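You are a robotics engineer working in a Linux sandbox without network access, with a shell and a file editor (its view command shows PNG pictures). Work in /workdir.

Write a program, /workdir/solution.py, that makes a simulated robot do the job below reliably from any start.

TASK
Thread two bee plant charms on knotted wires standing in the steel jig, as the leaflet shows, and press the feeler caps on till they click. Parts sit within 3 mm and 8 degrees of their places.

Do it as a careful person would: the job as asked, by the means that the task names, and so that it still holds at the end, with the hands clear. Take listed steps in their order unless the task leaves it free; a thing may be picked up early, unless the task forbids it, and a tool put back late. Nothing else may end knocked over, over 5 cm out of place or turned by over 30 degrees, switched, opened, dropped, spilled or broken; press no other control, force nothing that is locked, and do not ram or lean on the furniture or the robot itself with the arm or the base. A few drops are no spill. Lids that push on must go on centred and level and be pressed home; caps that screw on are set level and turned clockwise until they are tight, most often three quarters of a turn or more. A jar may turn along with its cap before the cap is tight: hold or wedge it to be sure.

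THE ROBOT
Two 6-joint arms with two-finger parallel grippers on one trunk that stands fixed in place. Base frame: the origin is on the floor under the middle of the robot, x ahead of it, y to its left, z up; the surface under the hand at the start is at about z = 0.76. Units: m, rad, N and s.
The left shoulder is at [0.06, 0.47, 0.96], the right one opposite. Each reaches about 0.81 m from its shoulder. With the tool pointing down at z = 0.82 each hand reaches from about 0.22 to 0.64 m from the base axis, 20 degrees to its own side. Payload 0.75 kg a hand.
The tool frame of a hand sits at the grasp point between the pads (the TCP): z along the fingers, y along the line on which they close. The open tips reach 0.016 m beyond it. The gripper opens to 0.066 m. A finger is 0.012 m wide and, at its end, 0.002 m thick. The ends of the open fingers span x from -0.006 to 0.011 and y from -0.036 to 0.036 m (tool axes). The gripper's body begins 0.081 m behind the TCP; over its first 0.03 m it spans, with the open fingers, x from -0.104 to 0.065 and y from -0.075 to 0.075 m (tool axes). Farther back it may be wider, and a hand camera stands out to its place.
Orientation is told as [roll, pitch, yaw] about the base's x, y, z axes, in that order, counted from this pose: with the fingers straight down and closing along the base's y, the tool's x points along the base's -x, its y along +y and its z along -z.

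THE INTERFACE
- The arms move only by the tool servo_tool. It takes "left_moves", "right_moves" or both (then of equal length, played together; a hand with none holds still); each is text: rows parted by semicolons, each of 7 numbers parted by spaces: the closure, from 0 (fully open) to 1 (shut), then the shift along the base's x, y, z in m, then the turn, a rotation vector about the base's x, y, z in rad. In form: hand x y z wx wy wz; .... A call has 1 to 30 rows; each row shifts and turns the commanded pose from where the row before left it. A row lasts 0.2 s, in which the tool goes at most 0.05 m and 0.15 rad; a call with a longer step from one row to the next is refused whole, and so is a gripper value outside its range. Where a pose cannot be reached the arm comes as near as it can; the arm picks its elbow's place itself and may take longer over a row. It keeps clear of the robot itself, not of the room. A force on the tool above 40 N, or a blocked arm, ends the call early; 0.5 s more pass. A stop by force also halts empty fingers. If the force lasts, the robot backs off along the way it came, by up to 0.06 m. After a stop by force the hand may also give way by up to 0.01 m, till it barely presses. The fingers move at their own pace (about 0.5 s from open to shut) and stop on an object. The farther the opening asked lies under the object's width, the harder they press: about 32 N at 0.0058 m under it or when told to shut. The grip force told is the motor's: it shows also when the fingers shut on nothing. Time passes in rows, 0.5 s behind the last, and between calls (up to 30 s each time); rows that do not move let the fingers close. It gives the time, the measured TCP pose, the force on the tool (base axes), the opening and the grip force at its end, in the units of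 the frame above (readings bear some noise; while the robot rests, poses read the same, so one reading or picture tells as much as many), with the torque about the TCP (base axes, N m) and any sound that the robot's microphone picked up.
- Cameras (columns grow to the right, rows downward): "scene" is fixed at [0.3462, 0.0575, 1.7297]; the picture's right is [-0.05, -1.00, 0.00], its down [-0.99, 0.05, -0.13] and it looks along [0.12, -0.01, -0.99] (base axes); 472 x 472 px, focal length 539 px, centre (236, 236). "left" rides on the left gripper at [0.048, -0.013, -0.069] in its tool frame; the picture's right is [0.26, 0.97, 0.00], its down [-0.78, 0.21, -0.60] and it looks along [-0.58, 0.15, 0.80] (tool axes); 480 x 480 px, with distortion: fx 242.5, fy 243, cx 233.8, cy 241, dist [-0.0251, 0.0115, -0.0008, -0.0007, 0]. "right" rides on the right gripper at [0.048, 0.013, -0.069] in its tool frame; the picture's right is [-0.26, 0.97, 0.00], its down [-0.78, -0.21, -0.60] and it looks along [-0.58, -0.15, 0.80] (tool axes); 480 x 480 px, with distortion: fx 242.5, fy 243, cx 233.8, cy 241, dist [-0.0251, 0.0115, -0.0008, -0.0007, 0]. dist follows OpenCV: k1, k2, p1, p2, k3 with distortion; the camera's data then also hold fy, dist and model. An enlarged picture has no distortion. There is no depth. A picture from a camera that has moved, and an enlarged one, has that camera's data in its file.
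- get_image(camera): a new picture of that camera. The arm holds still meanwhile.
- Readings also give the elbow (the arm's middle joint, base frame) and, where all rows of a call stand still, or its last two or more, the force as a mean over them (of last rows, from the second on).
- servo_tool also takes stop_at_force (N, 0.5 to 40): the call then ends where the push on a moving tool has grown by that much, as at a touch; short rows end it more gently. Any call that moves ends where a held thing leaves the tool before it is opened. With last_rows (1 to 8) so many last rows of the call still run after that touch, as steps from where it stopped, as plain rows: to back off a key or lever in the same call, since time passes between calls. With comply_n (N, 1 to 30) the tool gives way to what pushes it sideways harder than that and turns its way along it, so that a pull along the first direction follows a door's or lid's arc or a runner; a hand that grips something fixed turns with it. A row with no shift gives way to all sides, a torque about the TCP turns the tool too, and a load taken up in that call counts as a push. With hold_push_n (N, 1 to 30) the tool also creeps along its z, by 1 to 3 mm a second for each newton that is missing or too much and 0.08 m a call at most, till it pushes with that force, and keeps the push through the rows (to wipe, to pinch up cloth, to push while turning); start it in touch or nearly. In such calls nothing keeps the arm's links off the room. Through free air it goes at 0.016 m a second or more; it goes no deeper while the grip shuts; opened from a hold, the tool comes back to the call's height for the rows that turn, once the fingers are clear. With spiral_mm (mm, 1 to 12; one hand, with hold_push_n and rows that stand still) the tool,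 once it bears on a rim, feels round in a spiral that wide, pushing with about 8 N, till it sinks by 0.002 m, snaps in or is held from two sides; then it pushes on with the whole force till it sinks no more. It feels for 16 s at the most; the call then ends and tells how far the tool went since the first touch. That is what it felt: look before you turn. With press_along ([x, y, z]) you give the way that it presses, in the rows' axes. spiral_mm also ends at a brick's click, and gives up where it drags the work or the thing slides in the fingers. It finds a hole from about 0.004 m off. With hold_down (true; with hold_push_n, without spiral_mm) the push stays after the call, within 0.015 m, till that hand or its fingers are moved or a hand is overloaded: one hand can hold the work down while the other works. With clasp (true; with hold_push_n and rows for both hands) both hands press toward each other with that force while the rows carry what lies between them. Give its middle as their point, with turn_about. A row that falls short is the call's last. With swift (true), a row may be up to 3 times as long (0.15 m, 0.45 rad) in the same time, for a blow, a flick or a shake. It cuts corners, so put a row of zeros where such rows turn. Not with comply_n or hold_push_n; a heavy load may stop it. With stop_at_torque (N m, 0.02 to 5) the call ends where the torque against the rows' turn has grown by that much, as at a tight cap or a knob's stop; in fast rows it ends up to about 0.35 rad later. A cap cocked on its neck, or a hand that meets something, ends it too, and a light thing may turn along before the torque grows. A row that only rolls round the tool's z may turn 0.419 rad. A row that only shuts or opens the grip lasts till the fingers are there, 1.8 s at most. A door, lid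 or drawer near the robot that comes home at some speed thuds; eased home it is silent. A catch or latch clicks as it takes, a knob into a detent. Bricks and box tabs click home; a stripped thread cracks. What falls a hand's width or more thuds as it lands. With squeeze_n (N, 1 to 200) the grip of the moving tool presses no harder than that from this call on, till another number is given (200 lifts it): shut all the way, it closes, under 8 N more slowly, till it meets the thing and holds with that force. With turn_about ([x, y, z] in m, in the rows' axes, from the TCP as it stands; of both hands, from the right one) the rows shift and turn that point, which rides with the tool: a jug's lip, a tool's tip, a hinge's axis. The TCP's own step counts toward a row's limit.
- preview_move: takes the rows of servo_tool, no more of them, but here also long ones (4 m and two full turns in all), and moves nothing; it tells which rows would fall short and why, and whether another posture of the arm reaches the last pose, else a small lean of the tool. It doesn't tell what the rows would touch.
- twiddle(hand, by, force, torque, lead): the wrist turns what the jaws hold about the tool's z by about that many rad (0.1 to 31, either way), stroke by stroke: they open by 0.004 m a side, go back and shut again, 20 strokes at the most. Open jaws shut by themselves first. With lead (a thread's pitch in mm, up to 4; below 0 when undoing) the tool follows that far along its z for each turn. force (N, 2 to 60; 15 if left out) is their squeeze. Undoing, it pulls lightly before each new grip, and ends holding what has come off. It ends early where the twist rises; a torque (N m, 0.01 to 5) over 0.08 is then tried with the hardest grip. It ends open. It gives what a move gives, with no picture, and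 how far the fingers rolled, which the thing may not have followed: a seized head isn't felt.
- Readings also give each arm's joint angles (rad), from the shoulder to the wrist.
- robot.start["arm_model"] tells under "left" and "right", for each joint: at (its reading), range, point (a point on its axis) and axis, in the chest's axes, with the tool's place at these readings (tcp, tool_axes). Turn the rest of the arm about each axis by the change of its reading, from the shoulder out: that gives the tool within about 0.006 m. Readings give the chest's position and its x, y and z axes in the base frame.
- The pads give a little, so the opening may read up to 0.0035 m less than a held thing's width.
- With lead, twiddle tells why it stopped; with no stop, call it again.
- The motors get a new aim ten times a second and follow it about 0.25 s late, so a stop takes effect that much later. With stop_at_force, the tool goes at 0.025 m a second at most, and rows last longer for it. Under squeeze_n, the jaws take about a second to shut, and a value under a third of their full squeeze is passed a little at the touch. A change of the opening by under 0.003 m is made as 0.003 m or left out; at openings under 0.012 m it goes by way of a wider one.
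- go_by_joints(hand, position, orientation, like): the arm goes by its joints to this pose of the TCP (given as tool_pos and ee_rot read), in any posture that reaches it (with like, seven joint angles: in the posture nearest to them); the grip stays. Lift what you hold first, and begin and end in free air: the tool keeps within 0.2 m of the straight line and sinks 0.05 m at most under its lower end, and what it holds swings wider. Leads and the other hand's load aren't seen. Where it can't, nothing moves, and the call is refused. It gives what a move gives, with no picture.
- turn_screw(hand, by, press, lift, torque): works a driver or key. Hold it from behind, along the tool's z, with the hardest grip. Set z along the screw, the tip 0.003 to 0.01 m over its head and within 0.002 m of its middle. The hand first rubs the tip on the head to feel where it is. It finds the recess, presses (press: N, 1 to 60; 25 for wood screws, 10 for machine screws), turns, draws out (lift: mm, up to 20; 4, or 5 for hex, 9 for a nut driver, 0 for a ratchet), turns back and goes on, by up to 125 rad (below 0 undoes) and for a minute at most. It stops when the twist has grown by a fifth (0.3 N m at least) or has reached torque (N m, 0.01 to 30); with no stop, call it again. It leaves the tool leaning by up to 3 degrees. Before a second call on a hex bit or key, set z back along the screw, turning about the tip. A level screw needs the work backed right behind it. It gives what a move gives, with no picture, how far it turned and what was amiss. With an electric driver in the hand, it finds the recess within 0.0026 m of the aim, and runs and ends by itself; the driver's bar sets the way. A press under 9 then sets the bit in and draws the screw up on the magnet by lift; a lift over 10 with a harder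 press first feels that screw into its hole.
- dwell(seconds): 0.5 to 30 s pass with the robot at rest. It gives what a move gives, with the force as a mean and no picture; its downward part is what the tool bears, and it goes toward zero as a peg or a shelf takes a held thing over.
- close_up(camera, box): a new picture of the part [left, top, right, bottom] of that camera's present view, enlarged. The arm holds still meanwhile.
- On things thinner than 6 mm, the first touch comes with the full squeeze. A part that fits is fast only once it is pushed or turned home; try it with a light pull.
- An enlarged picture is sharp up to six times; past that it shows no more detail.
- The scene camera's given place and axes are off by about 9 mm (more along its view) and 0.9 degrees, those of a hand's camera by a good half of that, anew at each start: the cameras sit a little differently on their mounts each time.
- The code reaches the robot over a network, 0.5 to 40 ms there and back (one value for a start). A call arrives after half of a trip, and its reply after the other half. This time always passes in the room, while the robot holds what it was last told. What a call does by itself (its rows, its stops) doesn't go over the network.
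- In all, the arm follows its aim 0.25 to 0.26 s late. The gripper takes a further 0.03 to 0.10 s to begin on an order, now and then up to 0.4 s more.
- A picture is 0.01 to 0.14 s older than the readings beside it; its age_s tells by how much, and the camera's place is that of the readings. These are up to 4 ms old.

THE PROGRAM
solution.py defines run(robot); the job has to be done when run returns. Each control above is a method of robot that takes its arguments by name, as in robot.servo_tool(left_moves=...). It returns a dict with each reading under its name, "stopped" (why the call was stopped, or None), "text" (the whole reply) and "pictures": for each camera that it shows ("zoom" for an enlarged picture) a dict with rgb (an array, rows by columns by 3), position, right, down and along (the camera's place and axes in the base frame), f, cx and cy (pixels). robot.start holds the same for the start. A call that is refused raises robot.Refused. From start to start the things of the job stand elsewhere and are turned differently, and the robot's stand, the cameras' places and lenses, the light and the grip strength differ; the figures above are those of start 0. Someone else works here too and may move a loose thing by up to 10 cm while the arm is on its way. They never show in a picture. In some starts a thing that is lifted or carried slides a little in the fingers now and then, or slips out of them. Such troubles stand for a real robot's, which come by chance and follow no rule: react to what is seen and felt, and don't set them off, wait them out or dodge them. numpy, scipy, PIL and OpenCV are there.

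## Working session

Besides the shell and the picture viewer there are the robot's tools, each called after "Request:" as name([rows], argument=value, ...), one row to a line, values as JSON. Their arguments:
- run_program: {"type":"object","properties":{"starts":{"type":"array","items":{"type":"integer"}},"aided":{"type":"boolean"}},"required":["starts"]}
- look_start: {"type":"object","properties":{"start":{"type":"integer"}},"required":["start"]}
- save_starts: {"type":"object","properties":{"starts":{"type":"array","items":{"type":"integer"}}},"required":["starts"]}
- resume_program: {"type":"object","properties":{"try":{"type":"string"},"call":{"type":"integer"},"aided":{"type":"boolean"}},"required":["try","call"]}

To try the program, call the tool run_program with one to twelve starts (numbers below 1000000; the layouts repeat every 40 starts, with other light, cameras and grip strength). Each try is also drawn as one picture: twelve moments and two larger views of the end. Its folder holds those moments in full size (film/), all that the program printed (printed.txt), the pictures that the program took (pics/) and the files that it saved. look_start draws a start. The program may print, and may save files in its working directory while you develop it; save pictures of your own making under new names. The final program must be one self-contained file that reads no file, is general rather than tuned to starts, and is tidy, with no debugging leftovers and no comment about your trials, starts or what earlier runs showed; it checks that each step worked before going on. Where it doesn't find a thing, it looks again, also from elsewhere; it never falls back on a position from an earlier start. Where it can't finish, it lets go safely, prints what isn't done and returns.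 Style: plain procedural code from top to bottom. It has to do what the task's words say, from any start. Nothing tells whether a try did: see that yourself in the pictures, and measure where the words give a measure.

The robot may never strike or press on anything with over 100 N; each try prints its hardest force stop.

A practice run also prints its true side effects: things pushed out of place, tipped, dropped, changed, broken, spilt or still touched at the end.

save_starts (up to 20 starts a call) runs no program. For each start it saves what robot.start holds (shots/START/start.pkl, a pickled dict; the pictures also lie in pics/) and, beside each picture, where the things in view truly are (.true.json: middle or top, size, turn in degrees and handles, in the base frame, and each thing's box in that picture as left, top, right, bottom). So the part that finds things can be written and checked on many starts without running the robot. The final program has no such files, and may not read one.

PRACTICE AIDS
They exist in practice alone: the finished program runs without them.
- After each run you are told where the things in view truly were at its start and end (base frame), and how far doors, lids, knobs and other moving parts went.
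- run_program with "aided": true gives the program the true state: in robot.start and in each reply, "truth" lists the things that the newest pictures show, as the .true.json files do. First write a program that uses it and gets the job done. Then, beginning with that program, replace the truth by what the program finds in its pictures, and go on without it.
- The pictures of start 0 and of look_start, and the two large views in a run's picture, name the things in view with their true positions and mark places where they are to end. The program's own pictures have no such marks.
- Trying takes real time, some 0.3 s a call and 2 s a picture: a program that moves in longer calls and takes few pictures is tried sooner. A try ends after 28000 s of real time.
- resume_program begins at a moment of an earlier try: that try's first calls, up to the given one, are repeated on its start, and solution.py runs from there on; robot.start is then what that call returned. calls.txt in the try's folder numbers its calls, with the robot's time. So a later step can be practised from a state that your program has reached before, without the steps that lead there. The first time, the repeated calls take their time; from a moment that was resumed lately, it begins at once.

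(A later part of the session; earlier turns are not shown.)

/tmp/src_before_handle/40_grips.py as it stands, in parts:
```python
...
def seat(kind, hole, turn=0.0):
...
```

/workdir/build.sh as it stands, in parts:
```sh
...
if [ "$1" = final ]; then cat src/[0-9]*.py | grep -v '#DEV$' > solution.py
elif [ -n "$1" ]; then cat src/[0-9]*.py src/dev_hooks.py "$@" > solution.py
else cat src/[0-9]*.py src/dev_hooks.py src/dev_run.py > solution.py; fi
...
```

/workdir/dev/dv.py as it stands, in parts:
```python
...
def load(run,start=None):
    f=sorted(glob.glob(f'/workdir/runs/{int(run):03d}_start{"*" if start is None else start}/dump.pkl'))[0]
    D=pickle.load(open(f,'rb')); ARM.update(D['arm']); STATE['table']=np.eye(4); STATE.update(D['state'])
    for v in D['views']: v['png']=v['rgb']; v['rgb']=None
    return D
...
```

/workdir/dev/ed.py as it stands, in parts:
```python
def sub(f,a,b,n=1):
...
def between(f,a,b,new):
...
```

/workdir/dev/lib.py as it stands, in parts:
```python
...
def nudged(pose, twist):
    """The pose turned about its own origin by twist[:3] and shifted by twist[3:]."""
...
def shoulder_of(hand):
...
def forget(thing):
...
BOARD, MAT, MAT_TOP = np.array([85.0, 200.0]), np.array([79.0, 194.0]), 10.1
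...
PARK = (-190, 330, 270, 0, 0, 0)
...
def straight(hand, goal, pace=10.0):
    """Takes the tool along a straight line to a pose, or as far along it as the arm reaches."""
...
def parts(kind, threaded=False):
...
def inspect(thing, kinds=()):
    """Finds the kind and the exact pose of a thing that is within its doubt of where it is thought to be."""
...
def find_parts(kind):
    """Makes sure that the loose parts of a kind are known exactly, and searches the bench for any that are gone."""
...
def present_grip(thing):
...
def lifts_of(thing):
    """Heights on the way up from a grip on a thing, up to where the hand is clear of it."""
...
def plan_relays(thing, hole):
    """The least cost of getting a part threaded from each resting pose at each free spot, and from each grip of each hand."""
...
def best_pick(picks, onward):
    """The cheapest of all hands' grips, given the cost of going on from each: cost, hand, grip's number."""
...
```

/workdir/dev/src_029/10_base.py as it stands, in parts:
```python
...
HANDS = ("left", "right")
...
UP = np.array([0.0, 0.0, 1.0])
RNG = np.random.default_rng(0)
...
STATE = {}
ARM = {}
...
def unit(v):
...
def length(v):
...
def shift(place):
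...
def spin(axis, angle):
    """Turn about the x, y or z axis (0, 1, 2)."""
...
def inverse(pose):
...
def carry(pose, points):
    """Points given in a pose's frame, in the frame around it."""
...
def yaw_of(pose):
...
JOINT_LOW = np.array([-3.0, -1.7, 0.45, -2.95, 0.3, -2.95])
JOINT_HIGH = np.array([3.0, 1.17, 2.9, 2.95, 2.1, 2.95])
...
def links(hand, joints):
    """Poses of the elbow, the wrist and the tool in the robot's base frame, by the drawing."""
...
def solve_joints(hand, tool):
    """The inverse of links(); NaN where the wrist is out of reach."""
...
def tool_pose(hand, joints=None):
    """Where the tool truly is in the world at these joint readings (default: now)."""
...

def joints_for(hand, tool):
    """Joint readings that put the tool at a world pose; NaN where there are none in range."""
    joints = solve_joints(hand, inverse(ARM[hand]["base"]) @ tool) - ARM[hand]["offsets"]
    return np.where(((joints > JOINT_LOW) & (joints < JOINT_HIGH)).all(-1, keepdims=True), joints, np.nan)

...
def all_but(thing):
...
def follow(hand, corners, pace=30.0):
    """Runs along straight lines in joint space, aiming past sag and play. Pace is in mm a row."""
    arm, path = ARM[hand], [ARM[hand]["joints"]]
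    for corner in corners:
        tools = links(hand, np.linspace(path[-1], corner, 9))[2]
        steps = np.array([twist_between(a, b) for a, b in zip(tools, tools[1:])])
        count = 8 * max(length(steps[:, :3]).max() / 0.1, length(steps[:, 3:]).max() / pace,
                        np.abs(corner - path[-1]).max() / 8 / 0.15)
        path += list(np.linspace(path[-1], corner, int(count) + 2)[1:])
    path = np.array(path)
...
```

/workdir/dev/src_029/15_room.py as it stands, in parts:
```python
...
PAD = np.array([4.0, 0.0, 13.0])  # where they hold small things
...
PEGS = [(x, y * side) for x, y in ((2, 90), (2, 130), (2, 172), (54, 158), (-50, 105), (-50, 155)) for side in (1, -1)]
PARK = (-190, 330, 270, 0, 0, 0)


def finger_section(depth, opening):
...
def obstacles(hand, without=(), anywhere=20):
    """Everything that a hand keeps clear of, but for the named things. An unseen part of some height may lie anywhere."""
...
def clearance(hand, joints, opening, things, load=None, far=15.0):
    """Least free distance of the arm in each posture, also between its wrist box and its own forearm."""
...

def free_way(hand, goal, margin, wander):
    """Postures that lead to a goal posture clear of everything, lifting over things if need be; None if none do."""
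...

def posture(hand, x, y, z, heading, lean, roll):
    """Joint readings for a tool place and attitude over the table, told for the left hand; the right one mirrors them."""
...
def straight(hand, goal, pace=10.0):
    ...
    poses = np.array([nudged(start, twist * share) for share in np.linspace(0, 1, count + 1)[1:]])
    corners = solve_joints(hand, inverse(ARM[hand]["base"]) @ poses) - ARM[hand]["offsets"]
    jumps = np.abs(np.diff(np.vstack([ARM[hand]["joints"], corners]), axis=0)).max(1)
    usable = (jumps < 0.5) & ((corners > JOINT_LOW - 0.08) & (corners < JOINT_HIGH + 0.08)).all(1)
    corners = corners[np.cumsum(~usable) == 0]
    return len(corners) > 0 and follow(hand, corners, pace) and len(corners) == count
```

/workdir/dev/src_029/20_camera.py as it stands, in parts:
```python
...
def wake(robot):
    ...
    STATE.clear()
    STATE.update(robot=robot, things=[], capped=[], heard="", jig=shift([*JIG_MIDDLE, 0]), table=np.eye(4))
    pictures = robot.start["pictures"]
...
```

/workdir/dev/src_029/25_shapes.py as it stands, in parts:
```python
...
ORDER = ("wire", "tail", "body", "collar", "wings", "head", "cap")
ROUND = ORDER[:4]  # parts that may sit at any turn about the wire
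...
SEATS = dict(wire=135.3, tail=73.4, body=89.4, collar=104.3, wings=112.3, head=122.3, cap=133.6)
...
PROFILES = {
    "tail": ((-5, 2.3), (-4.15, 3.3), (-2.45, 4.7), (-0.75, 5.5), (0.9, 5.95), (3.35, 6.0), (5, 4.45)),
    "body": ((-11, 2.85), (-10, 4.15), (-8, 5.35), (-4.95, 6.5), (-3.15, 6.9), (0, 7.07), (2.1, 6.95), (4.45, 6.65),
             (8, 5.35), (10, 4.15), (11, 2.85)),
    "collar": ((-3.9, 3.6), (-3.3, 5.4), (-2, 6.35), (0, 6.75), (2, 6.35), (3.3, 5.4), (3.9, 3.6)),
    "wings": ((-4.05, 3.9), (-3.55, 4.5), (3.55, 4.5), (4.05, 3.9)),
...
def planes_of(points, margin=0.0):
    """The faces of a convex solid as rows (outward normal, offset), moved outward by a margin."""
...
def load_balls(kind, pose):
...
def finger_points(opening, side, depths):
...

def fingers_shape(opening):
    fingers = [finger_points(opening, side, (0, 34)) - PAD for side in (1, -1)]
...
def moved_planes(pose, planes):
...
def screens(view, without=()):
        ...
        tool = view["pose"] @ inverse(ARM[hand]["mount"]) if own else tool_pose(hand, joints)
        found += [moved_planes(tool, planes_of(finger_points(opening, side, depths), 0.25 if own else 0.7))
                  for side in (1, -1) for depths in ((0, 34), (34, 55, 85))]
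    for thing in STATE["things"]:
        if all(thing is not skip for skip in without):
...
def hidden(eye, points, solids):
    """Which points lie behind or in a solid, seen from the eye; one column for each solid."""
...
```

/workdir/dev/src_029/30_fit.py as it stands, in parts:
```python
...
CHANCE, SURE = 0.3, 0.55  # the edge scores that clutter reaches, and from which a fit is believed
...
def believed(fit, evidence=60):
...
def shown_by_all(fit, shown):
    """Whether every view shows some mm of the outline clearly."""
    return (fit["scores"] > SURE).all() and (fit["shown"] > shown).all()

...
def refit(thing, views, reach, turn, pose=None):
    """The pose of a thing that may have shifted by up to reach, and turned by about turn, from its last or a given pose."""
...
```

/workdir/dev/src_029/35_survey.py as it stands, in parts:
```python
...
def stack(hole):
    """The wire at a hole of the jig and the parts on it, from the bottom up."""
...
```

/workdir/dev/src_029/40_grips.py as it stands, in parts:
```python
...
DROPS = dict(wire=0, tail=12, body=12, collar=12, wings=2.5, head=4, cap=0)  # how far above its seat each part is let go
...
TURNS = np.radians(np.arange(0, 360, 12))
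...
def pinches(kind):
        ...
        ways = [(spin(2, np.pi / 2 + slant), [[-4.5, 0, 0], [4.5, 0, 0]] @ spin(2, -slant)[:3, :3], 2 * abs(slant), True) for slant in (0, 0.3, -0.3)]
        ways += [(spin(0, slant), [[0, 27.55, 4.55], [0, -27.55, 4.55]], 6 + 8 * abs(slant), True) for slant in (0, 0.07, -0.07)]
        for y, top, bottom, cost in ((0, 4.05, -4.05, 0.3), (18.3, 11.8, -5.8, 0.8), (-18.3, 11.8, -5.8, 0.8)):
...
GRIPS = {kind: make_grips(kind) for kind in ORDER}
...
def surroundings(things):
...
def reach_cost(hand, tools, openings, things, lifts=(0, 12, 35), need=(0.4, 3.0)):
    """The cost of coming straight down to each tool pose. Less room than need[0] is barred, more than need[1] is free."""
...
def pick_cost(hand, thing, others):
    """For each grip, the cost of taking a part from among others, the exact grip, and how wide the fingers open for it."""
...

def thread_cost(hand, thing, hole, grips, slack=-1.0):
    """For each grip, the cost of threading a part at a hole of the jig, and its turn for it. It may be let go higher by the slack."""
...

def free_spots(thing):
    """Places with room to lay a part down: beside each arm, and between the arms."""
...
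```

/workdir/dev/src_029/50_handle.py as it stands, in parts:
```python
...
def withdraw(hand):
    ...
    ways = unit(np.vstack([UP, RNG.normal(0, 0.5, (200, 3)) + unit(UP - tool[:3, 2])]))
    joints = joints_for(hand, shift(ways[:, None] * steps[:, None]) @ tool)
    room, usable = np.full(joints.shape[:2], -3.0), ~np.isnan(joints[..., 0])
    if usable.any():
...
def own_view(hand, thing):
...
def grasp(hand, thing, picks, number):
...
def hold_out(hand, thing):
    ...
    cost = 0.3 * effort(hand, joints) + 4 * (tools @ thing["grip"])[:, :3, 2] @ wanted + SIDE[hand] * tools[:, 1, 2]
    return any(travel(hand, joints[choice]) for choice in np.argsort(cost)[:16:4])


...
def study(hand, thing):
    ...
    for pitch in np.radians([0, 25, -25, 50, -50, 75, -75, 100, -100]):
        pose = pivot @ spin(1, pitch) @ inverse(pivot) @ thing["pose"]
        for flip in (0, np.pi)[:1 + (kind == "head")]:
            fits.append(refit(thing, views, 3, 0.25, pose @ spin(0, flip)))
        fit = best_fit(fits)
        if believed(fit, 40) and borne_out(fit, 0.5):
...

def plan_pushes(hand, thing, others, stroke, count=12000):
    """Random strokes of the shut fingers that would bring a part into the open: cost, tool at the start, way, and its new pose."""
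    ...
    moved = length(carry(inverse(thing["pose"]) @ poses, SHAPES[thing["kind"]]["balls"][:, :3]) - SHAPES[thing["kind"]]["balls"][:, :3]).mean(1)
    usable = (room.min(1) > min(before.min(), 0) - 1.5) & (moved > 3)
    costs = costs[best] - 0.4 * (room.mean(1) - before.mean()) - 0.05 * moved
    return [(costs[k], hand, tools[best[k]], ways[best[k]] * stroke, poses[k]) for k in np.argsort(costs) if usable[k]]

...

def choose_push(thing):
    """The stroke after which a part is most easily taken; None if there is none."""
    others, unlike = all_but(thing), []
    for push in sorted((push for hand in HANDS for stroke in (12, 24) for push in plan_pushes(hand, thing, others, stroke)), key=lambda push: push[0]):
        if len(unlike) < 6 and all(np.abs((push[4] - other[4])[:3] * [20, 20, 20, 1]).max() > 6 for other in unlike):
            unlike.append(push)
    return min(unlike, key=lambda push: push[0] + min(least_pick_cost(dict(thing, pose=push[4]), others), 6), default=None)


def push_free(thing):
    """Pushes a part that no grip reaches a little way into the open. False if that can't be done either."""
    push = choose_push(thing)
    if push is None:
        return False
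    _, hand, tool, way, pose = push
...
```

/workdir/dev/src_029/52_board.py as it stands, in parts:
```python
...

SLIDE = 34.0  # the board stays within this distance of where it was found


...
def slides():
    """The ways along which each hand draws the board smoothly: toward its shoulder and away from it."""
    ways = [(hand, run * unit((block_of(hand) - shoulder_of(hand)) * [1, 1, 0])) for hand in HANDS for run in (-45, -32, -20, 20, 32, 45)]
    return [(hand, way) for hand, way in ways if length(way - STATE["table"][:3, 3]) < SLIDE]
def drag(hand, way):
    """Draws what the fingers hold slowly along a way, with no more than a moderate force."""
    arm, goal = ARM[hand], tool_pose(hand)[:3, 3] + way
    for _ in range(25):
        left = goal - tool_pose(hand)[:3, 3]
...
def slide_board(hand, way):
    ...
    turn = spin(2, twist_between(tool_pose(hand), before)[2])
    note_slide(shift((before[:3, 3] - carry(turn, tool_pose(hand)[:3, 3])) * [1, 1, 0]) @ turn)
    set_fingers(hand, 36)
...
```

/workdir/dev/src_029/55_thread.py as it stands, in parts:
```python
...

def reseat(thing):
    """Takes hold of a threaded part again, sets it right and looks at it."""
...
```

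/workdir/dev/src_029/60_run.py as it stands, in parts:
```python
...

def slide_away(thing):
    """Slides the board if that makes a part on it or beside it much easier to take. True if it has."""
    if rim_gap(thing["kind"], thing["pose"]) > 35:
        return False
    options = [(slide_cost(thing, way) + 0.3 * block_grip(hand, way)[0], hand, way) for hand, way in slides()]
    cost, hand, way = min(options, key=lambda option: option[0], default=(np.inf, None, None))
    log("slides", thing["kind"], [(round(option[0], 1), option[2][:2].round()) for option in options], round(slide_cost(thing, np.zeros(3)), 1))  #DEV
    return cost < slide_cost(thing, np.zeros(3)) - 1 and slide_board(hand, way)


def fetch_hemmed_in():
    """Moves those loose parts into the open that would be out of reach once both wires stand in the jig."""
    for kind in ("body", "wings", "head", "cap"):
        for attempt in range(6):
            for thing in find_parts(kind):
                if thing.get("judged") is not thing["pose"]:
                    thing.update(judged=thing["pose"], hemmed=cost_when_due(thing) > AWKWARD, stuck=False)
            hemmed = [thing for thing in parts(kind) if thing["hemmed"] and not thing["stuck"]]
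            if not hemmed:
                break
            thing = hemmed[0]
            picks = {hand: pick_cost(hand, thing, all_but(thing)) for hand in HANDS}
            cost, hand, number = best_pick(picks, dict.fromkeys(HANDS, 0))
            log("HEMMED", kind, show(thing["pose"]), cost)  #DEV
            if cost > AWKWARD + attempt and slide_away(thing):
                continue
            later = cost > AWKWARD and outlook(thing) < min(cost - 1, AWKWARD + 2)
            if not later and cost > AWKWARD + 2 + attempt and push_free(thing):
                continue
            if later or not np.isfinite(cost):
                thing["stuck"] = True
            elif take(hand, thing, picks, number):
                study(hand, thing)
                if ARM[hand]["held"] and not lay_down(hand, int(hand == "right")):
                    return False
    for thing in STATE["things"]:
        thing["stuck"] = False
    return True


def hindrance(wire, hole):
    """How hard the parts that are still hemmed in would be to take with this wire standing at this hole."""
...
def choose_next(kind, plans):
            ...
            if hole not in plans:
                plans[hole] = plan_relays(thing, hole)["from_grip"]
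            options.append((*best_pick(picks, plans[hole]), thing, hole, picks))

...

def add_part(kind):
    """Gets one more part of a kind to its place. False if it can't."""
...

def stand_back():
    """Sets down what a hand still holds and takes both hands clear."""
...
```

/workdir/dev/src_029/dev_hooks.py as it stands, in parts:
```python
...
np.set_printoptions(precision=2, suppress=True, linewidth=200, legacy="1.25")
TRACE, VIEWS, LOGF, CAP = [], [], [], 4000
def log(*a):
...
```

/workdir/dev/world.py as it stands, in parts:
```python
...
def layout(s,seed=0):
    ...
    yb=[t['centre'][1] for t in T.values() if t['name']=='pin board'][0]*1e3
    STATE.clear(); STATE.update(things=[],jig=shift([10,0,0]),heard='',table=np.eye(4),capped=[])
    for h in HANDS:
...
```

```bash
cd /workdir/dev; python - <<'E'
from ed import *
# ---- paths
between('15_room.py','def free_way(','def posture(','''def retreats(hand, joints):
    """Postures to back off to: raised at the shoulder, or with the tool shifted up and back in various ways."""
    tool = tool_pose(hand, joints)
    ways = unit(UP - RNG.uniform(0, 2, (40, 1)) * tool[:3, 2] + RNG.normal(0, 0.25, (40, 3))) * RNG.uniform(30, 130, (40, 1))
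    shifted = joints_for(hand, shift(ways) @ tool)
    return np.vstack([joints - RAISED, shifted[np.abs(shifted - joints).max(1) < 0.7]])


def free_way(hand, goal, margin, wander):
    """Postures that lead to a goal posture clear of everything, lifting over things if need be; None if none do."""
    arm, held = ARM[hand], ARM[hand]["held"]
    start, things = arm["joints"], obstacles(hand, [held])
    load = None if held is None else load_balls(held["kind"], held["grip"])
    ends = np.array([start, goal])
    room, end_tips = clearance(hand, ends, arm["opening"], things, load) - 1.5, tool_pose(hand, ends)[:, :3, 3]
    if room[1] < -2:
        log("goal blocked", hand, room)  #DEV
        return None

    def clear(*corners):
        path = np.vstack([np.linspace(a, b, int(np.abs(b - a) @ [70, 70, 50, 20, 25, 12]) + 2) for a, b in zip(corners, corners[1:])])
        needed = np.minimum((room + 0.15 * length(tool_pose(hand, path)[:, None, :3, 3] - end_tips)).min(1), margin)
        return all((clearance(hand, path[first::5], arm["opening"], things, load) >= needed[first::5]).all()
                   for first in (0, 2, 4, 1, 3) if first < len(path))

    for way in sorted(([start - a, goal - b] for a in RAISED for b in RAISED if not wander), key=lambda way: -way[0][1] - way[1][1]):
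        if clear(start, *way, goal):
            return way + [goal]
    leaving, coming = ([back for back in retreats(hand, end) if clear(end, back)] or [end] for end in ends)
    for _ in range(500):
        first, last = RNG.choice(leaving), RNG.choice(coming)
        middle = first + RNG.uniform() * (last - first) + RNG.normal(-RAISED[4], [0.25, 0.25, 0.3, 0.4, 0.3, 0.4]) * RNG.uniform(0.3, 1.1)
        way = [first, np.clip(middle, JOINT_LOW, JOINT_HIGH), last]
        if clear(*way):
            return way + [goal]
    log("no way for", hand, room)  #DEV
    return None


def travel(hand, goal):
    """Goes to a posture, by another way if the arm falls short. False if it doesn't get there."""
    for attempt in range(0 if np.isnan(goal).any() else 3):
        corners = free_way(hand, goal, 12, attempt > 0) or free_way(hand, goal, 7, True)
        if corners is None or follow(hand, corners):
            return corners is not None
    return False


''')
sub('15_room.py','PARK = (-190, 330, 270, 0, 0, 0)\n','PARK = (-190, 330, 270, 0, 0, 0)\nRAISED = np.outer([0, 0.05, 0.12, 0.22, 0.35], np.eye(6)[1])  # lifts of the whole arm at the shoulder\n')
sub('10_base.py','''    for corner in corners:
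        tools = links(hand, np.linspace(path[-1], corner, 9))[2]
''','''    for corner in corners:
        if np.allclose(corner, path[-1]) and corner is not corners[-1]:
            continue
        tools = links(hand, np.linspace(path[-1], corner, 9))[2]
''')
sub('10_base.py','''def joints_for(hand, tool):
    """Joint readings that put the tool at a world pose; NaN where there are none in range."""
    joints = solve_joints(hand, inverse(ARM[hand]["base"]) @ tool) - ARM[hand]["offsets"]
    return np.where(((joints > JOINT_LOW) & (joints < JOINT_HIGH)).all(-1, keepdims=True), joints, np.nan)''','''def joints_for(hand, tool, beyond=0.0):
    """Joint readings that put the tool at a world pose; NaN where there are none in range, or a little beyond it."""
    joints = solve_joints(hand, inverse(ARM[hand]["base"]) @ tool) - ARM[hand]["offsets"]
    return np.where(((joints > JOINT_LOW - beyond) & (joints < JOINT_HIGH + beyond)).all(-1, keepdims=True), joints, np.nan)''')
sub('15_room.py','''    corners = solve_joints(hand, inverse(ARM[hand]["base"]) @ poses) - ARM[hand]["offsets"]
    jumps = np.abs(np.diff(np.vstack([ARM[hand]["joints"], corners]), axis=0)).max(1)
    usable = (jumps < 0.5) & ((corners > JOINT_LOW - 0.08) & (corners < JOINT_HIGH + 0.08)).all(1)
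''','''    corners = joints_for(hand, poses, 0.08)
    usable = np.abs(np.diff(np.vstack([ARM[hand]["joints"], corners]), axis=0)).max(1) < 0.5
''')
sub('50_handle.py','steps[:, None]) @ tool)\n','steps[:, None]) @ tool, 0.08)\n')
E
grep -n "travel(.*, [0-9]\+)" ../src/*.py; grep -n "follow(" ../src/*.py; python - <<'E'
import json,pickle
d=pickle.load(open('/workdir/shots/0/start.pkl','rb'))
print([j['range'] for j in d['arm_model']['left']['joints']] if 'joints' in d['arm_model']['left'] else d['arm_model']['left'])
E
```

```text
../src/55_thread.py:133:    if not (park(OTHER[hand]) and travel(hand, joints_for(hand, over(thing, hole, turn, 20))) and ARM[hand]["held"]):
../src/10_base.py:241:def follow(hand, corners, pace=30.0):
../src/15_room.py:145:        if corners is None or follow(hand, corners):
../src/15_room.py:178:    return len(corners) > 0 and follow(hand, corners, pace) and len(corners) == count
{'at': [0.86499, 0.0576, 0.0, 1.30551, -0.00017, 1.7935, 0.86149], 'range': [[-3.05433, 3.05433], [-1.81514, 1.22173], [0.0, 0.0], [0.03491, 3.10669], [-3.05433, 3.05433], [-1.8326, 2.19911], [-3.05433, 3.05433]], 'point': [[0.06, 0.47, -0.048], [0.06, 0.47, 0.0], [0.06, 0.47, 0.0], [0.1098, 0.4116, 0.2961], [0.2367, 0.2627, 0.3373], [0.3002, 0.1882, 0.3579], [0.2992, 0.1894, 0.2532]], 'axis': [[0.0, 0.0, -1.0], [0.7611, 0.6486, 0.0], [0.0, 0.0, 0.0], [0.7611, 0.6486, 0.0], [-0.6347, 0.7447, -0.2062], [0.7611, 0.6487, 0.0001], [0.0096, -0.0115, 0.9999]], 'slides': [False, False, False, False, False, False, False], 'tcp': [0.2983, 0.1905, 0.1582], 'tool_axes': [[-1.0, 0.0027, 0.0088], [0.0028, 0.9999, 0.0114], [-0.0088, 0.0115, -0.9999]]}
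```

```bash
cd /workdir/dev; python - <<'E'
from ed import *
sub('10_base.py','''        if np.allclose(corner, path[-1]) and corner is not corners[-1]:
            continue
''','')
sub('10_base.py','''        path += list(np.linspace(path[-1], corner, int(count) + 2)[1:])''','''        path += list(np.linspace(path[-1], corner, int(np.ceil(count)) + 1)[1:])''')
# ---- grips
sub('40_grips.py','''        ways += [(spin(0, slant), [[0, 27.55''','''        ways += [(spin(2, np.pi / 2), [[-0.5, y, 4], [0.5, y, 4]], 3.5, True) for y in (19, -19)]
        ways += [(spin(0, slant), [[0, 27.55''')
between('40_grips.py','def thread_cost(','def free_spots(','''def blindness(hand, kind, grips):
    """For each grip, the share of the wire under the held part that the fingers hide from the hand's own camera."""
    marks, shares = carry(grips["grip"], mouth_of(kind) - np.outer(np.arange(6, 37, 5), UP)), np.zeros(len(grips["width"]))
    for width in np.unique(grips["width"]):
        behind = hidden(ARM[hand]["mount"][:3, 3], marks[grips["width"] == width].reshape(-1, 3), finger_solids(width, 1.0)).any(1)
        shares[grips["width"] == width] = behind.reshape(-1, marks.shape[1]).mean(1)
    return shares


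def thread_cost(hand, thing, hole, grips, slack=-1.0):
    """For each grip, the cost of threading a part at a hole of the jig, and its turn for it. It may be let go higher by the slack."""
    kind, others = thing["kind"], [other for other in all_but(thing) if other.get("hole") != hole]
    things = surroundings(others + [dict(kind=other["kind"], pose=seat(other["kind"], hole, yaw_of(other["pose"]))) for other in stack(hole)[1:]])
    turns = TURNS if kind in ROUND else np.array([0] if kind == "head" else [0, np.pi])
    attitudes = np.round(grips["grip"][:, :3, 2] if kind in ROUND else grips["grip"][:, :3].reshape(-1, 12), 3)
    _, firsts, which = np.unique(np.c_[attitudes + 0.0, grips["width"]], axis=0, return_index=True, return_inverse=True)
    tools = seat(kind, hole, turns)[:, None] @ inverse(grips["grip"][firsts])
    low, high = DROPS[kind] + slack, 45 if kind == "wire" else SEATS["wire"] + 20 - PROFILES[kind][0][0] - SEATS[kind]
    openings = np.tile(grips["width"][firsts] + 4, len(turns))
    costs = reach_cost(hand, tools.reshape(-1, 4, 4), openings, things, np.linspace(low, high, 4), (0.5, 6)).reshape(len(turns), -1)
    sight = unit(carry(tools, PAD) - carry(tools, ARM[hand]["mount"][:3, 3]))
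    costs += (np.maximum(-np.degrees(np.arcsin(sight[..., 2])) - 25, 0) / 40) ** 2 + 4 * np.maximum(tools[..., 2, 2] + 0.3, 0)
    best = tools[costs.argmin(0), np.arange(len(firsts))][which.ravel()] @ grips["grip"]
    costs = np.where(grips["free"], costs.min(0)[which.ravel()], np.inf)
    if kind != "wire":
        costs += 12 * np.maximum(blindness(hand, kind, grips) - 0.5, 0)
        for grip in STATE["in vain"].get((kind, hand, hole), []):
            costs += 2.5 * np.exp(-((carry(grips["grip"], [10 * UP, -10 * UP]) - carry(grip, [10 * UP, -10 * UP])) ** 2).sum((1, 2)) / 40)
    return costs, yaw_of(inverse(STATE["jig"]) @ best)


''')
sub('25_shapes.py','''        found += [moved_planes(tool, planes_of(finger_points(opening, side, depths), 0.25 if own else 0.7))
                  for side in (1, -1) for depths in ((0, 34), (34, 55, 85))]
''','''        found += [moved_planes(tool, planes) for planes in finger_solids(opening, 0.25 if own else 0.7)]
''')
sub('25_shapes.py','def fingers_shape(','''def finger_solids(opening, margin):
    return [planes_of(finger_points(opening, side, depths), margin) for side in (1, -1) for depths in ((0, 34), (34, 55, 85))]


def fingers_shape(''')
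sub('20_camera.py','capped=[], heard=""','capped=[], in_vain={}, heard=""')
sub('40_grips.py','STATE["in vain"]','STATE["in_vain"]')
sub('/workdir/dev/world.py','capped=[])','capped=[],in_vain={})')
sub('/workdir/dev/dv.py',"STATE['table']=np.eye(4);","STATE['table']=np.eye(4); STATE['in_vain']={};")
E
cd ..; ./build.sh; cd dev; cat > c2.py <<'E'
from world import *
import sys
for s in range(20):
    th=real_layout(s)
    for t in th[6:]:
        if t['kind']!='wings': continue
        G=GRIPS['wings']; face=G['width']<3
        def both(others):
            c=np.minimum(*[pick_cost(h,t,others)[0] for h in HANDS]); return '%.1f/%.1f'%(c[~face].min(),c[face].min())
        earlier=ORDER[:4]; due=[dict(kind=k,pose=seat(k,h)) for k in earlier for h in (0,1)]+[o for o in all_but(t) if o['kind'] not in earlier]
        print(s,show(t['pose']),'now',both(all_but(t)),'due',both(due),flush=True)
print(len(face),face.sum())
E
python c2.py
```

```text
0 [-73.89 -51.11  14.95] yaw 100.7 tilt 3.4 now 1.4/3.5 due 1.4/3.5
0 [93.   48.79  7.22] yaw -178.5 tilt 107.8 now inf/inf due inf/inf
1 [-94.81 212.61   5.81] yaw 147.1 tilt 0.0 now 0.6/3.5 due 0.6/3.5
1 [-117.2  -101.9     5.93] yaw 80.6 tilt 0.5 now 0.3/3.5 due 0.3/3.5
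2 [-132.  -21.    6.] yaw -25.0 tilt 0.0 now 0.3/3.5 due 0.3/3.5
2 [-94.24 -14.49   5.08] yaw 10.0 tilt 111.0 now 4.5/inf due 4.5/inf
3 [-131.    119.39    5.82] yaw 156.4 tilt 0.4 now 0.3/3.5 due 0.3/3.5
3 [-105.53  -56.55    4.51] yaw -35.2 tilt 89.8 now 0.8/inf due 0.8/inf
4 [-94.94  -3.81   4.56] yaw -98.8 tilt 91.0 now 1.7/inf due 1.7/inf
4 [ -63.57 -225.79    5.81] yaw 132.4 tilt 0.5 now 0.3/3.5 due 0.3/3.5
5 [68. 28. 16.] yaw -160.0 tilt 0.0 now 7.4/inf due inf/4.9
5 [ -55.73 -215.76    6.16] yaw 98.8 tilt 1.1 now 0.6/3.5 due 0.6/3.5
6 [ 93.06 133.41   4.74] yaw -88.9 tilt 90.3 now inf/inf due inf/inf
6 [-91.79  25.83   6.52] yaw 177.9 tilt 109.8 now inf/inf due inf/inf
7 [-127.3   206.23    5.8 ] yaw 143.3 tilt 0.4 now 0.3/3.5 due 0.3/3.5
7 [  94.52 -159.7     6.41] yaw 177.7 tilt 100.2 now inf/inf due inf/inf
8 [-79. 232.   6.] yaw -136.0 tilt 0.0 now 0.3/3.5 due 0.3/3.5
8 [-69.05   9.98  16.  ] yaw 115.0 tilt 1.0 now 0.4/3.5 due 0.4/3.5
9 [  3.68 191.61  14.65] yaw 84.5 tilt 90.8 now 0.8/inf due 0.8/inf
9 [ 65.45 166.05  14.78] yaw 136.5 tilt 89.5 now 0.8/inf due 0.8/inf
10 [-107.37  156.52    4.6 ] yaw -33.0 tilt 90.0 now 1.0/inf due 1.0/inf
10 [-116.66    7.88    5.32] yaw 68.6 tilt 116.0 now 3.4/inf due 3.4/inf
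11 [-75.96  90.46  15.94] yaw 174.9 tilt 0.7 now 0.3/3.5 due 0.3/3.5
11 [ 75.97 -23.1   15.  ] yaw 161.0 tilt 2.0 now 6.7/inf due inf/5.0
12 [77.74 25.44 15.15] yaw 53.0 tilt 18.0 now inf/inf due inf/inf
12 [  -6.93 -231.73    5.32] yaw -56.6 tilt 116.0 now 3.4/inf due 3.4/inf
13 [-90.39  58.41  11.83] yaw 101.8 tilt 19.3 now 0.8/3.5 due 0.8/3.5
13 [-145.4    -1.43    5.82] yaw 16.3 tilt 0.9 now 0.3/3.5 due 0.3/3.5
14 [-96.89 225.47   5.94] yaw 45.8 tilt 0.7 now 0.3/3.5 due 0.3/3.5
14 [-113.32  -53.08    5.85] yaw 108.5 tilt 0.4 now 0.3/3.5 due 0.3/3.5
15 [-70.     0.25  15.18] yaw -76.0 tilt 20.0 now 0.6/3.5 due 0.7/3.5
15 [-133.2  -203.44    5.8 ] yaw 149.9 tilt 0.1 now 0.3/3.5 due 0.3/3.5
16 [-126.  -41.    6.] yaw 161.0 tilt 0.0 now 0.3/3.5 due 0.3/3.5
16 [ 93.25 -38.63   6.03] yaw -7.9 tilt 110.0 now inf/inf due inf/inf
17 [-46.15 212.28   7.62] yaw 83.2 tilt 102.0 now 1.4/inf due 1.4/inf
17 [ -95.93 -216.3     4.6 ] yaw -40.0 tilt 90.0 now 0.8/inf due 0.8/inf
18 [-140.56  -23.54    5.84] yaw 150.2 tilt 0.2 now 0.3/3.5 due 0.3/3.5
18 [ -16.87 -235.75    5.86] yaw 68.2 tilt 0.2 now 0.3/3.5 due 0.3/3.5
19 [ 56.48 195.51  14.79] yaw 19.5 tilt 12.5 now 1.3/3.5 due 1.3/3.5
19 [-91.82  -0.22   7.28] yaw -0.1 tilt 106.6 now 3.4/inf due 3.4/inf
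1792 192
```

```bash
cd /workdir; ls runs/029_start0/film runs/029_start0/pics | head -30; python -c "
from PIL import Image
print(Image.open('runs/029_start0/film.png').size)"; cat runs/029_start0/printed.txt | head; tail -3 runs/029_start0/calls.txt | cut -c1-200; ls -la --time-style=full-iso runs/029_start*/film.png runs/029_start*/solution.py | cut -c30-
```

```text
runs/029_start0/film:
00_0s.png
01_52s.png
02_151s.png
03_255s.png
04_416s.png
05_827s.png
06_1022s.png
07_1404s.png
08_1728s.png
09_2129s.png
10_2914s.png
11_3221s.png

runs/029_start0/pics:
000_left.json
000_left.png
000_right.json
000_right.png
000_scene.json
000_scene.png
003_scene.json
003_scene.png
005_zoom.json
005_zoom.png
008_zoom.json
008_zoom.png
010_zoom.json
010_zoom.png
013_zoom.json
(1280, 1000)
Both charms are threaded and their caps have clicked on.
1777 3212.7 s close_up
1778 3219.3 s servo_tool
1779 3221.0 s servo_tool
602 1970-01-01 00:00:00.000000000 +0000 runs/029_start0/film.png
454 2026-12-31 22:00:54.086423789 +0000 runs/029_start0/solution.py
276 1970-01-01 00:00:00.000000000 +0000 runs/029_start1/film.png
454 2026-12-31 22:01:22.147608340 +0000 runs/029_start1/solution.py
783 1970-01-01 00:00:00.000000000 +0000 runs/029_start11/film.png
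454 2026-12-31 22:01:06.893508269 +0000 runs/029_start11/solution.py
689 1970-01-01 00:00:00.000000000 +0000 runs/029_start12/film.png
454 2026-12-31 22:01:07.941729509 +0000 runs/029_start12/solution.py
257 1970-01-01 00:00:00.000000000 +0000 runs/029_start16/film.png
454 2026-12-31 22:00:54.293318167 +0000 runs/029_start16/solution.py
519 1970-01-01 00:00:00.000000000 +0000 runs/029_start2/film.png
454 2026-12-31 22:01:08.200199304 +0000 runs/029_start2/solution.py
808 1970-01-01 00:00:00.000000000 +0000 runs/029_start4/film.png
454 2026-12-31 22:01:21.892445327 +0000 runs/029_start4/solution.py
797 1970-01-01 00:00:00.000000000 +0000 runs/029_start5/film.png
454 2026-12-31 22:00:54.586612737 +0000 runs/029_start5/solution.py
678 1970-01-01 00:00:00.000000000 +0000 runs/029_start6/film.png
454 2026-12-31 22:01:20.400453170 +0000 runs/029_start6/solution.py
063 1970-01-01 00:00:00.000000000 +0000 runs/029_start7/film.png
454 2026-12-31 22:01:07.117378019 +0000 runs/029_start7/solution.py
934 1970-01-01 00:00:00.000000000 +0000 runs/029_start8/film.png
454 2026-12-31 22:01:21.420961382 +0000 runs/029_start8/solution.py
518 1970-01-01 00:00:00.000000000 +0000 runs/029_start9/film.png
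454 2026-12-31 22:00:54.676123661 +0000 runs/029_start9/solution.py
```

View /workdir/runs/029_start0/film.png

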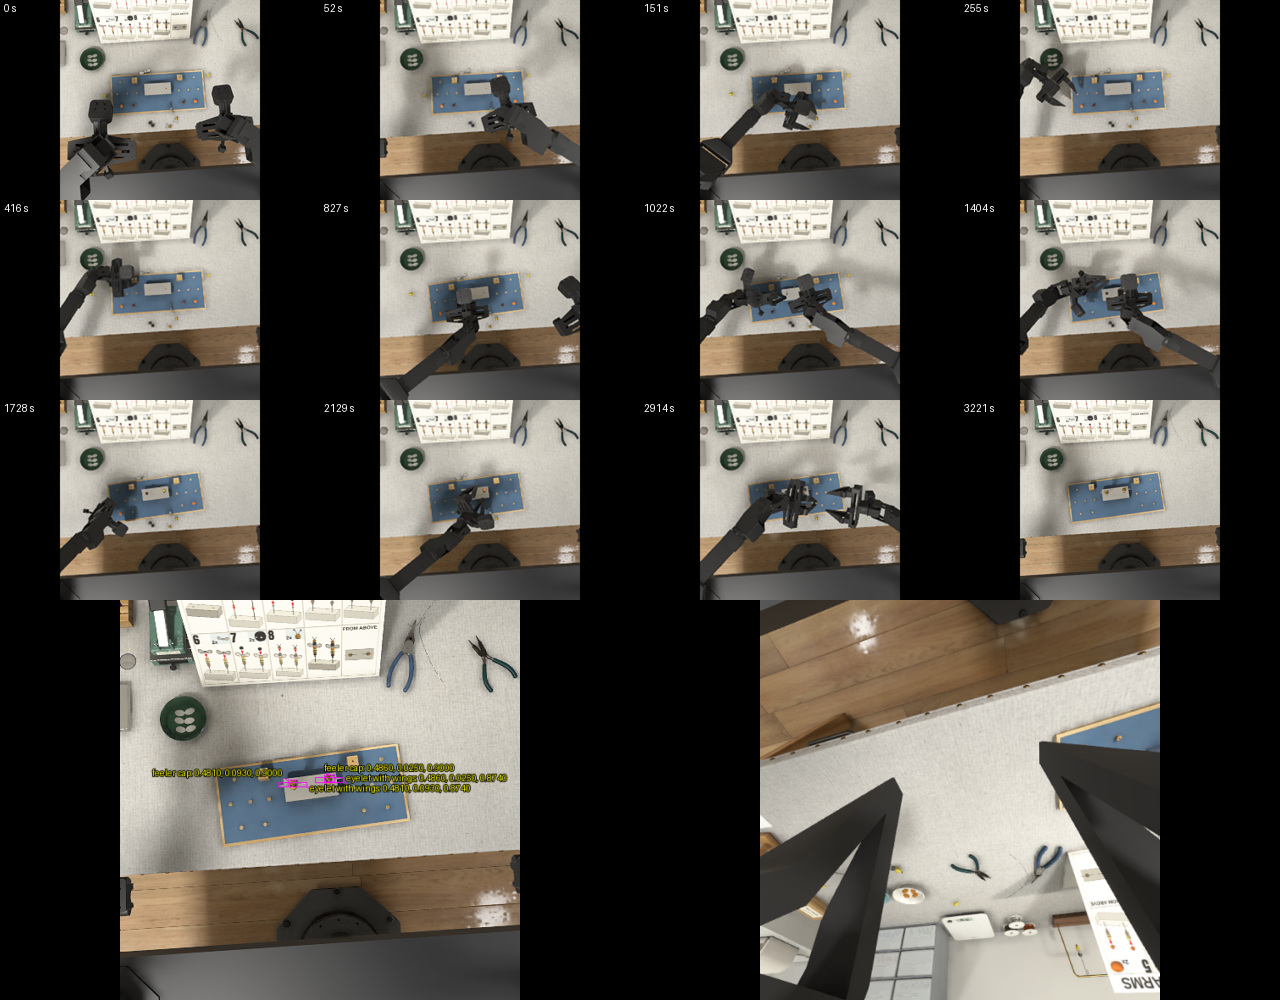

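```bash
cd /workdir/dev; python - <<'E'
from ed import *
sub('30_fit.py','''    return (fit["scores"] > SURE).all() and (fit["shown"] > shown).all()''','''    return fit["score"] > SURE and (fit["scores"] > 0.5).all() and (fit["shown"] > shown).all()''')
# ---- handling
sub('50_handle.py','''    return any(travel(hand, joints[choice]) for choice in np.argsort(cost)[:16:4])
''','''    joints = joints[np.argsort(cost)[:60]]
    room = clearance(hand, joints, ARM[hand]["opening"], obstacles(hand, [thing]), load_balls(thing["kind"], thing["grip"]))
    return any(travel(hand, goal) for goal in joints[room > 10][:12:3])
''')
sub('50_handle.py','''        pose = pivot @ spin(1, pitch) @ inverse(pivot) @ thing["pose"]
        for flip in (0, np.pi)[:1 + (kind == "head")]:
            fits.append(refit(thing, views, 3, 0.25, pose @ spin(0, flip)))
''','''        fits.append(refit(thing, views, 3, 0.25, pivot @ spin(1, pitch) @ inverse(pivot) @ thing["pose"]))
''')
sub('50_handle.py','''def plan_pushes(''','''def remoteness(poses):
    """How far parts lie beyond where they are handy: toward the end of the arms' reach, or toward the table's near edge."""
    reach = np.minimum(*[length((poses[..., :3, 3] - shoulder_of(hand))[..., :2]) for hand in HANDS])
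    return np.maximum(reach - 640, 0) + 4 * np.maximum(-120 - (inverse(STATE["table"]) @ poses)[..., 0, 3], 0)


def plan_pushes(''')
sub('50_handle.py','''    usable = (room.min(1) > min(before.min(), 0) - 1.5) & (moved > 3)
    costs = costs[best] - 0.4 * (room.mean(1) - before.mean()) - 0.05 * moved
''','''    outward = remoteness(poses) - remoteness(thing["pose"])
    usable = (room.min(1) > min(before.min(), 0) - 1.5) & (moved > 3) & (outward < 25)
    costs = costs[best] - 0.4 * (room.mean(1) - before.mean()) - 0.05 * moved + 0.1 * outward
''')
between('50_handle.py','def choose_push(','def push_free(','''def choose_push(thing):
    """The stroke after which, or after a few more like it, a part is most easily taken; None if there is none."""
    def outcome(push):
        poses = [np.linalg.matrix_power(push[4] @ inverse(thing["pose"]), more) @ push[4] for more in range(3)]
        return push[0] + min(min(least_pick_cost(dict(thing, pose=pose), others), 8) + 1.5 * more for more, pose in enumerate(poses))

    others, unlike = all_but(thing), []
    for push in sorted((push for hand in HANDS for stroke in (12, 24) for push in plan_pushes(hand, thing, others, stroke)), key=lambda push: push[0]):
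        if len(unlike) < 16 and all(np.abs((push[4] - other[4])[:3] * [30, 30, 30, 1]).max() > 6 for other in unlike):
            unlike.append(push)
    return min(unlike, key=outcome, default=None)


''')
# ---- slides
sub('52_board.py','SLIDE = 34.0  # the board stays within this distance of where it was found\n','SLIDE = 37.0  # the board stays within this distance of where it was found\nGIVE = 7.0  # how much less the board slides than the joints tell, as the arm bends\n')
sub('52_board.py','(-45, -32, -20, 20, 32, 45)','(-42, -30, -20, 20, 30, 42)')
sub('52_board.py','tool_pose(hand)[:3, 3] + way\n','tool_pose(hand)[:3, 3] + way + GIVE * unit(way)\n')
sub('52_board.py','''    note_slide(shift((before[:3, 3] - carry(turn, tool_pose(hand)[:3, 3])) * [1, 1, 0]) @ turn)''','''    note_slide(shift((before[:3, 3] - carry(turn, tool_pose(hand)[:3, 3])) * [1, 1, 0]) @ turn)''')
# ---- reseating
between('55_thread.py','def reseat(',None,'''def righted(thing):
    """The pose of a threaded part when it is turned right, or as far toward that as one grip allows."""
    return nudged(thing["pose"], np.r_[-np.clip(wrong_turn(thing), -0.7, 0.7) * UP, 0, 0, 0])


def righting_cost(hand, thing, costs, grips, openings):
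    """For each grip on a threaded part, the cost of shutting the fingers, turning it right and going up from there."""
    usable, found = np.isfinite(costs) & GRIPS[thing["kind"]]["free"], np.full(len(costs), np.inf)
    things = surroundings([other for other in all_but(thing) if other is not stack(thing["hole"])[0]])
    stages = ((thing["pose"], GRIPS[thing["kind"]]["width"], (0,), (-0.3, 2)), (righted(thing), openings, lifts_of(thing), (0.4, 7)))
    found[usable] = sum(np.minimum(reach_cost(hand, pose @ inverse(grips[usable]), widths[usable], things, lifts, need), 6)
                        for pose, widths, lifts, need in stages)
    return found


def reseat(thing):
    """Takes hold of a threaded part again, sets it right and looks at it."""
    picks = {hand: pick_cost(hand, thing, all_but(thing)) for hand in HANDS}
    cost, hand, number = best_pick(picks, {hand: righting_cost(hand, thing, *picks[hand]) for hand in HANDS})
    STATE["heard"] = ""
    log("reseat", thing["kind"], fault_of(thing, 5), cost)  #DEV
    if np.isfinite(cost) and grasp(hand, thing, picks, number):
        views, rolls = [own_view(hand, thing)], np.arange(-3, 4) * 0.2  # a part may roll between the closing fingers
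        fits = [refit(thing, views, 1, 0.05, thing["pose"] @ spin(2, roll)) for roll in rolls]
        fit = fits[np.argmax([fit["evidence"] for fit in fits] - 10.0 * (rolls != 0))]
        if believed(fit, 20):
            regard_as(hand, fit["pose"])
        log("  regripped", show(thing["pose"]))  #DEV
        turn = yaw_of(inverse(STATE["jig"]) @ thing["pose"]) - wrong_turn(thing)
        straight(hand, righted(thing) @ inverse(thing["grip"]), 3)
        set_home(hand, thing, thing["hole"], turn, 0.3)
    STATE["things"] = all_but(thing) + [thing]
    thing["doubt"] = 2
    if not inspect(thing) and thing is stack(thing["hole"])[-1]:
        forget(thing)


def worst_fault():
    """The threaded part that is to be set right first, or None. A cap turns the whole charm along, and wings turn the head."""
    for kind in ("cap", *ORDER[:-1]):
        for thing in parts(kind, True):
            if fault_of(thing, 5.5 if kind != "cap" and thing is stack(thing["hole"])[-1] else 6.8):
                return thing
    return None


def look_over(things):
    """Looks anew at those of some threaded parts whose turn matters."""
    for thing in things:
        if thing["kind"] not in ROUND:
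            thing["doubt"] = 1
            inspect(thing)


def set_right():
    """Corrects threaded parts that sit too high, are turned or have not clicked, and looks at their neighbours afterwards."""
    for _ in range(8):
        if not (thing := worst_fault()):
            break
        reseat(thing)
        look_over(other for other in stack(thing["hole"]) if other is not thing)
''')
# ---- the job
between('60_run.py','def slide_away(','def hindrance(','''def slide_away(thing):
    """Slides the board if that makes a part on it or beside it much easier to take. True if it has."""
    if rim_gap(thing["kind"], thing["pose"]) > 35:
        return False
    options = sorted(((slide_cost(thing, way) + 0.3 * block_grip(hand, way)[0], hand, way) for hand, way in slides()), key=lambda option: option[0])
    as_is = slide_cost(thing, np.zeros(3))
    log("slides", thing["kind"], [(round(option[0], 1), option[2][:2].round()) for option in options], round(as_is, 1))  #DEV
    return any(slide_board(hand, way) for cost, hand, way in options[:4] if cost < as_is - 1)


def fetch_hemmed_in():
    """Moves those loose parts into the open that would be out of reach once both wires stand in the jig before them."""
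    for kind in ("body", "wings", "head", "cap"):
        for attempt in range(6):
            for thing in find_parts(kind):
                if thing.get("judged") is not thing["pose"]:
                    thing.update(judged=thing["pose"], hemmed=thing["pose"][0, 3] > -BOARD[0] and cost_when_due(thing) > AWKWARD, stuck=False)
            hemmed = [thing for thing in parts(kind) if thing["hemmed"] and not thing["stuck"]]
            if not hemmed:
                break
            thing = hemmed[0]
            picks = {hand: pick_cost(hand, thing, all_but(thing)) for hand in HANDS}
            cost, hand, number = best_pick(picks, dict.fromkeys(HANDS, 0))
            log("HEMMED", kind, show(thing["pose"]), cost)  #DEV
            if cost > AWKWARD + attempt / 2 and slide_away(thing):
                continue
            later = cost > AWKWARD and outlook(thing) < min(cost - 1, AWKWARD + 2)
            if not later and cost > AWKWARD + 2 + attempt and push_free(thing):
                continue
            if later or not np.isfinite(cost):
                thing["stuck"] = True
            elif take(hand, thing, picks, number):
                study(hand, thing)
                if ARM[hand]["held"] and not lay_down(hand, int(hand == "right")):
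                    return False
    for thing in STATE["things"]:
        thing["stuck"] = False
    return True


''')
sub('60_run.py','''                plans[hole] = plan_relays(thing, hole)["from_grip"]
''','''                plans[hole] = {hand: np.minimum(costs, 30) for hand, costs in plan_relays(thing, hole)["from_grip"].items()}
''')
between('60_run.py','def add_part(','def stand_back(','''def deliver(hand, thing, hole, limit):
    """Threads a part that was just taken up, unless the way that it is held costs more than a limit."""
    for _ in range(6 if thing["kind"] == "wire" else 2):
        if ARM[hand]["held"] and study(hand, thing):
            (cost,), (turn,) = thread_cost(hand, thing, hole, present_grip(thing), 1.5)
            log("direct", cost)  #DEV
            if cost > limit or thread(hand, thing, hole, turn):
                break
            STATE["in_vain"].setdefault((thing["kind"], hand, hole), []).append(thing["grip"])


def add_part(kind):
    """Gets one more part of a kind to its place. False if it can't."""
    done, plans = len(parts(kind, True)), {}
    for attempt in range(12):
        if not find_parts(kind) or len(parts(kind, True)) > done:
            break
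        cost, hand, number, thing, hole, picks = choose_next(kind, plans)
        excess = best_pick(picks, dict.fromkeys(HANDS, 0))[0] - AWKWARD - attempt / 2
        if kind != "wire" and ((excess > 0 and slide_away(thing)) or (excess > 2 and push_free(thing))):
            continue
        if not np.isfinite(cost):
            thing["doubt"] = 2
        elif take(hand, thing, picks, number):
            deliver(hand, thing, hole, 4 + attempt + 9 * (kind == "wire"))
            if len(parts(kind, True)) > done or (ARM[hand]["held"] and (kind == "wire" or not lay_down(hand, hole))):
                break
            plans = {}
    return len(parts(kind, True)) > done


def assemble():
    """The leaflet's steps in their order, each for both charms. Ends early at a step that can't be done."""
    for kind in ORDER:
        for _ in range(4):
            if len(parts(kind, True)) < 2:
                log("=====", kind, len(parts(kind, True)), round(time.process_time()))  #DEV
                if (kind == "wire" and not fetch_hemmed_in()) or not add_part(kind):
                    return
                set_right()
        if len(parts(kind, True)) < 2:
            return
        if kind in ("head", "cap"):
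            look_over(stack(0) + stack(1))
            set_right()


''')
sub('dev_hooks.py','[], [], [], 4000','[], [], [], 9000')
E
cd ..; ./build.sh; cat > dev/c3.py <<'E'
from dv import *
import lib,time
lib.log=print
D=load(29,5)
v=D['views'][33]
for h in HANDS: ARM[h].update(v['cal'][h]); ARM[h]['joints']=v['arms'][h][0]; ARM[h]['opening']=66
import world
arm={h:dict(ARM[h]) for h in HANDS}
th=world.real_layout(5); lib.log=print
for h in HANDS: ARM[h]=arm[h]
ARM['left']['joints']=posture('left',*PARK); ARM['right']['opening']=34
c,tool=block_grip('right',np.array([-26.65,-17.7,0]))
for k in range(4):
    t=time.time(); w=free_way('right',joints_for('right',shift(35*UP)@tool),12,False); print(None if w is None else np.round(w,2),time.time()-t)
E
cd dev; python c3.py
```

```text
[[ 0.72  0.83  0.72 -0.02  1.16 -1.97]
 [ 0.36  0.46  0.64  1.32  0.71 -1.08]
 [ 0.41  0.65  1.19  0.48  1.15 -1.38]
 [ 0.43  0.82  1.15  0.52  1.02 -1.44]] 0.1971111297607422
[[ 0.73  0.82  0.8  -0.02  1.09 -1.97]
 [ 0.4   0.24  1.07  0.4   0.91 -1.33]
 [ 0.41  0.71  1.16  0.49  1.12 -1.4 ]
 [ 0.43  0.82  1.15  0.52  1.02 -1.44]] 0.20955848693847656
[[ 0.74  0.88  0.79 -0.03  1.04 -1.95]
 [ 0.84  0.48  0.77  0.08  0.98 -1.58]
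 [ 0.38  0.71  1.17  0.5   1.12 -1.43]
 [ 0.43  0.82  1.15  0.52  1.02 -1.44]] 0.20052170753479004
[[ 0.74  0.8   0.88 -0.03  1.04 -1.95]
 [ 0.77  0.26  1.2   0.35  1.09 -0.93]
 [ 0.37  0.59  1.15  0.47  1.25 -1.37]
 [ 0.43  0.82  1.15  0.52  1.02 -1.44]] 0.20325779914855957
```

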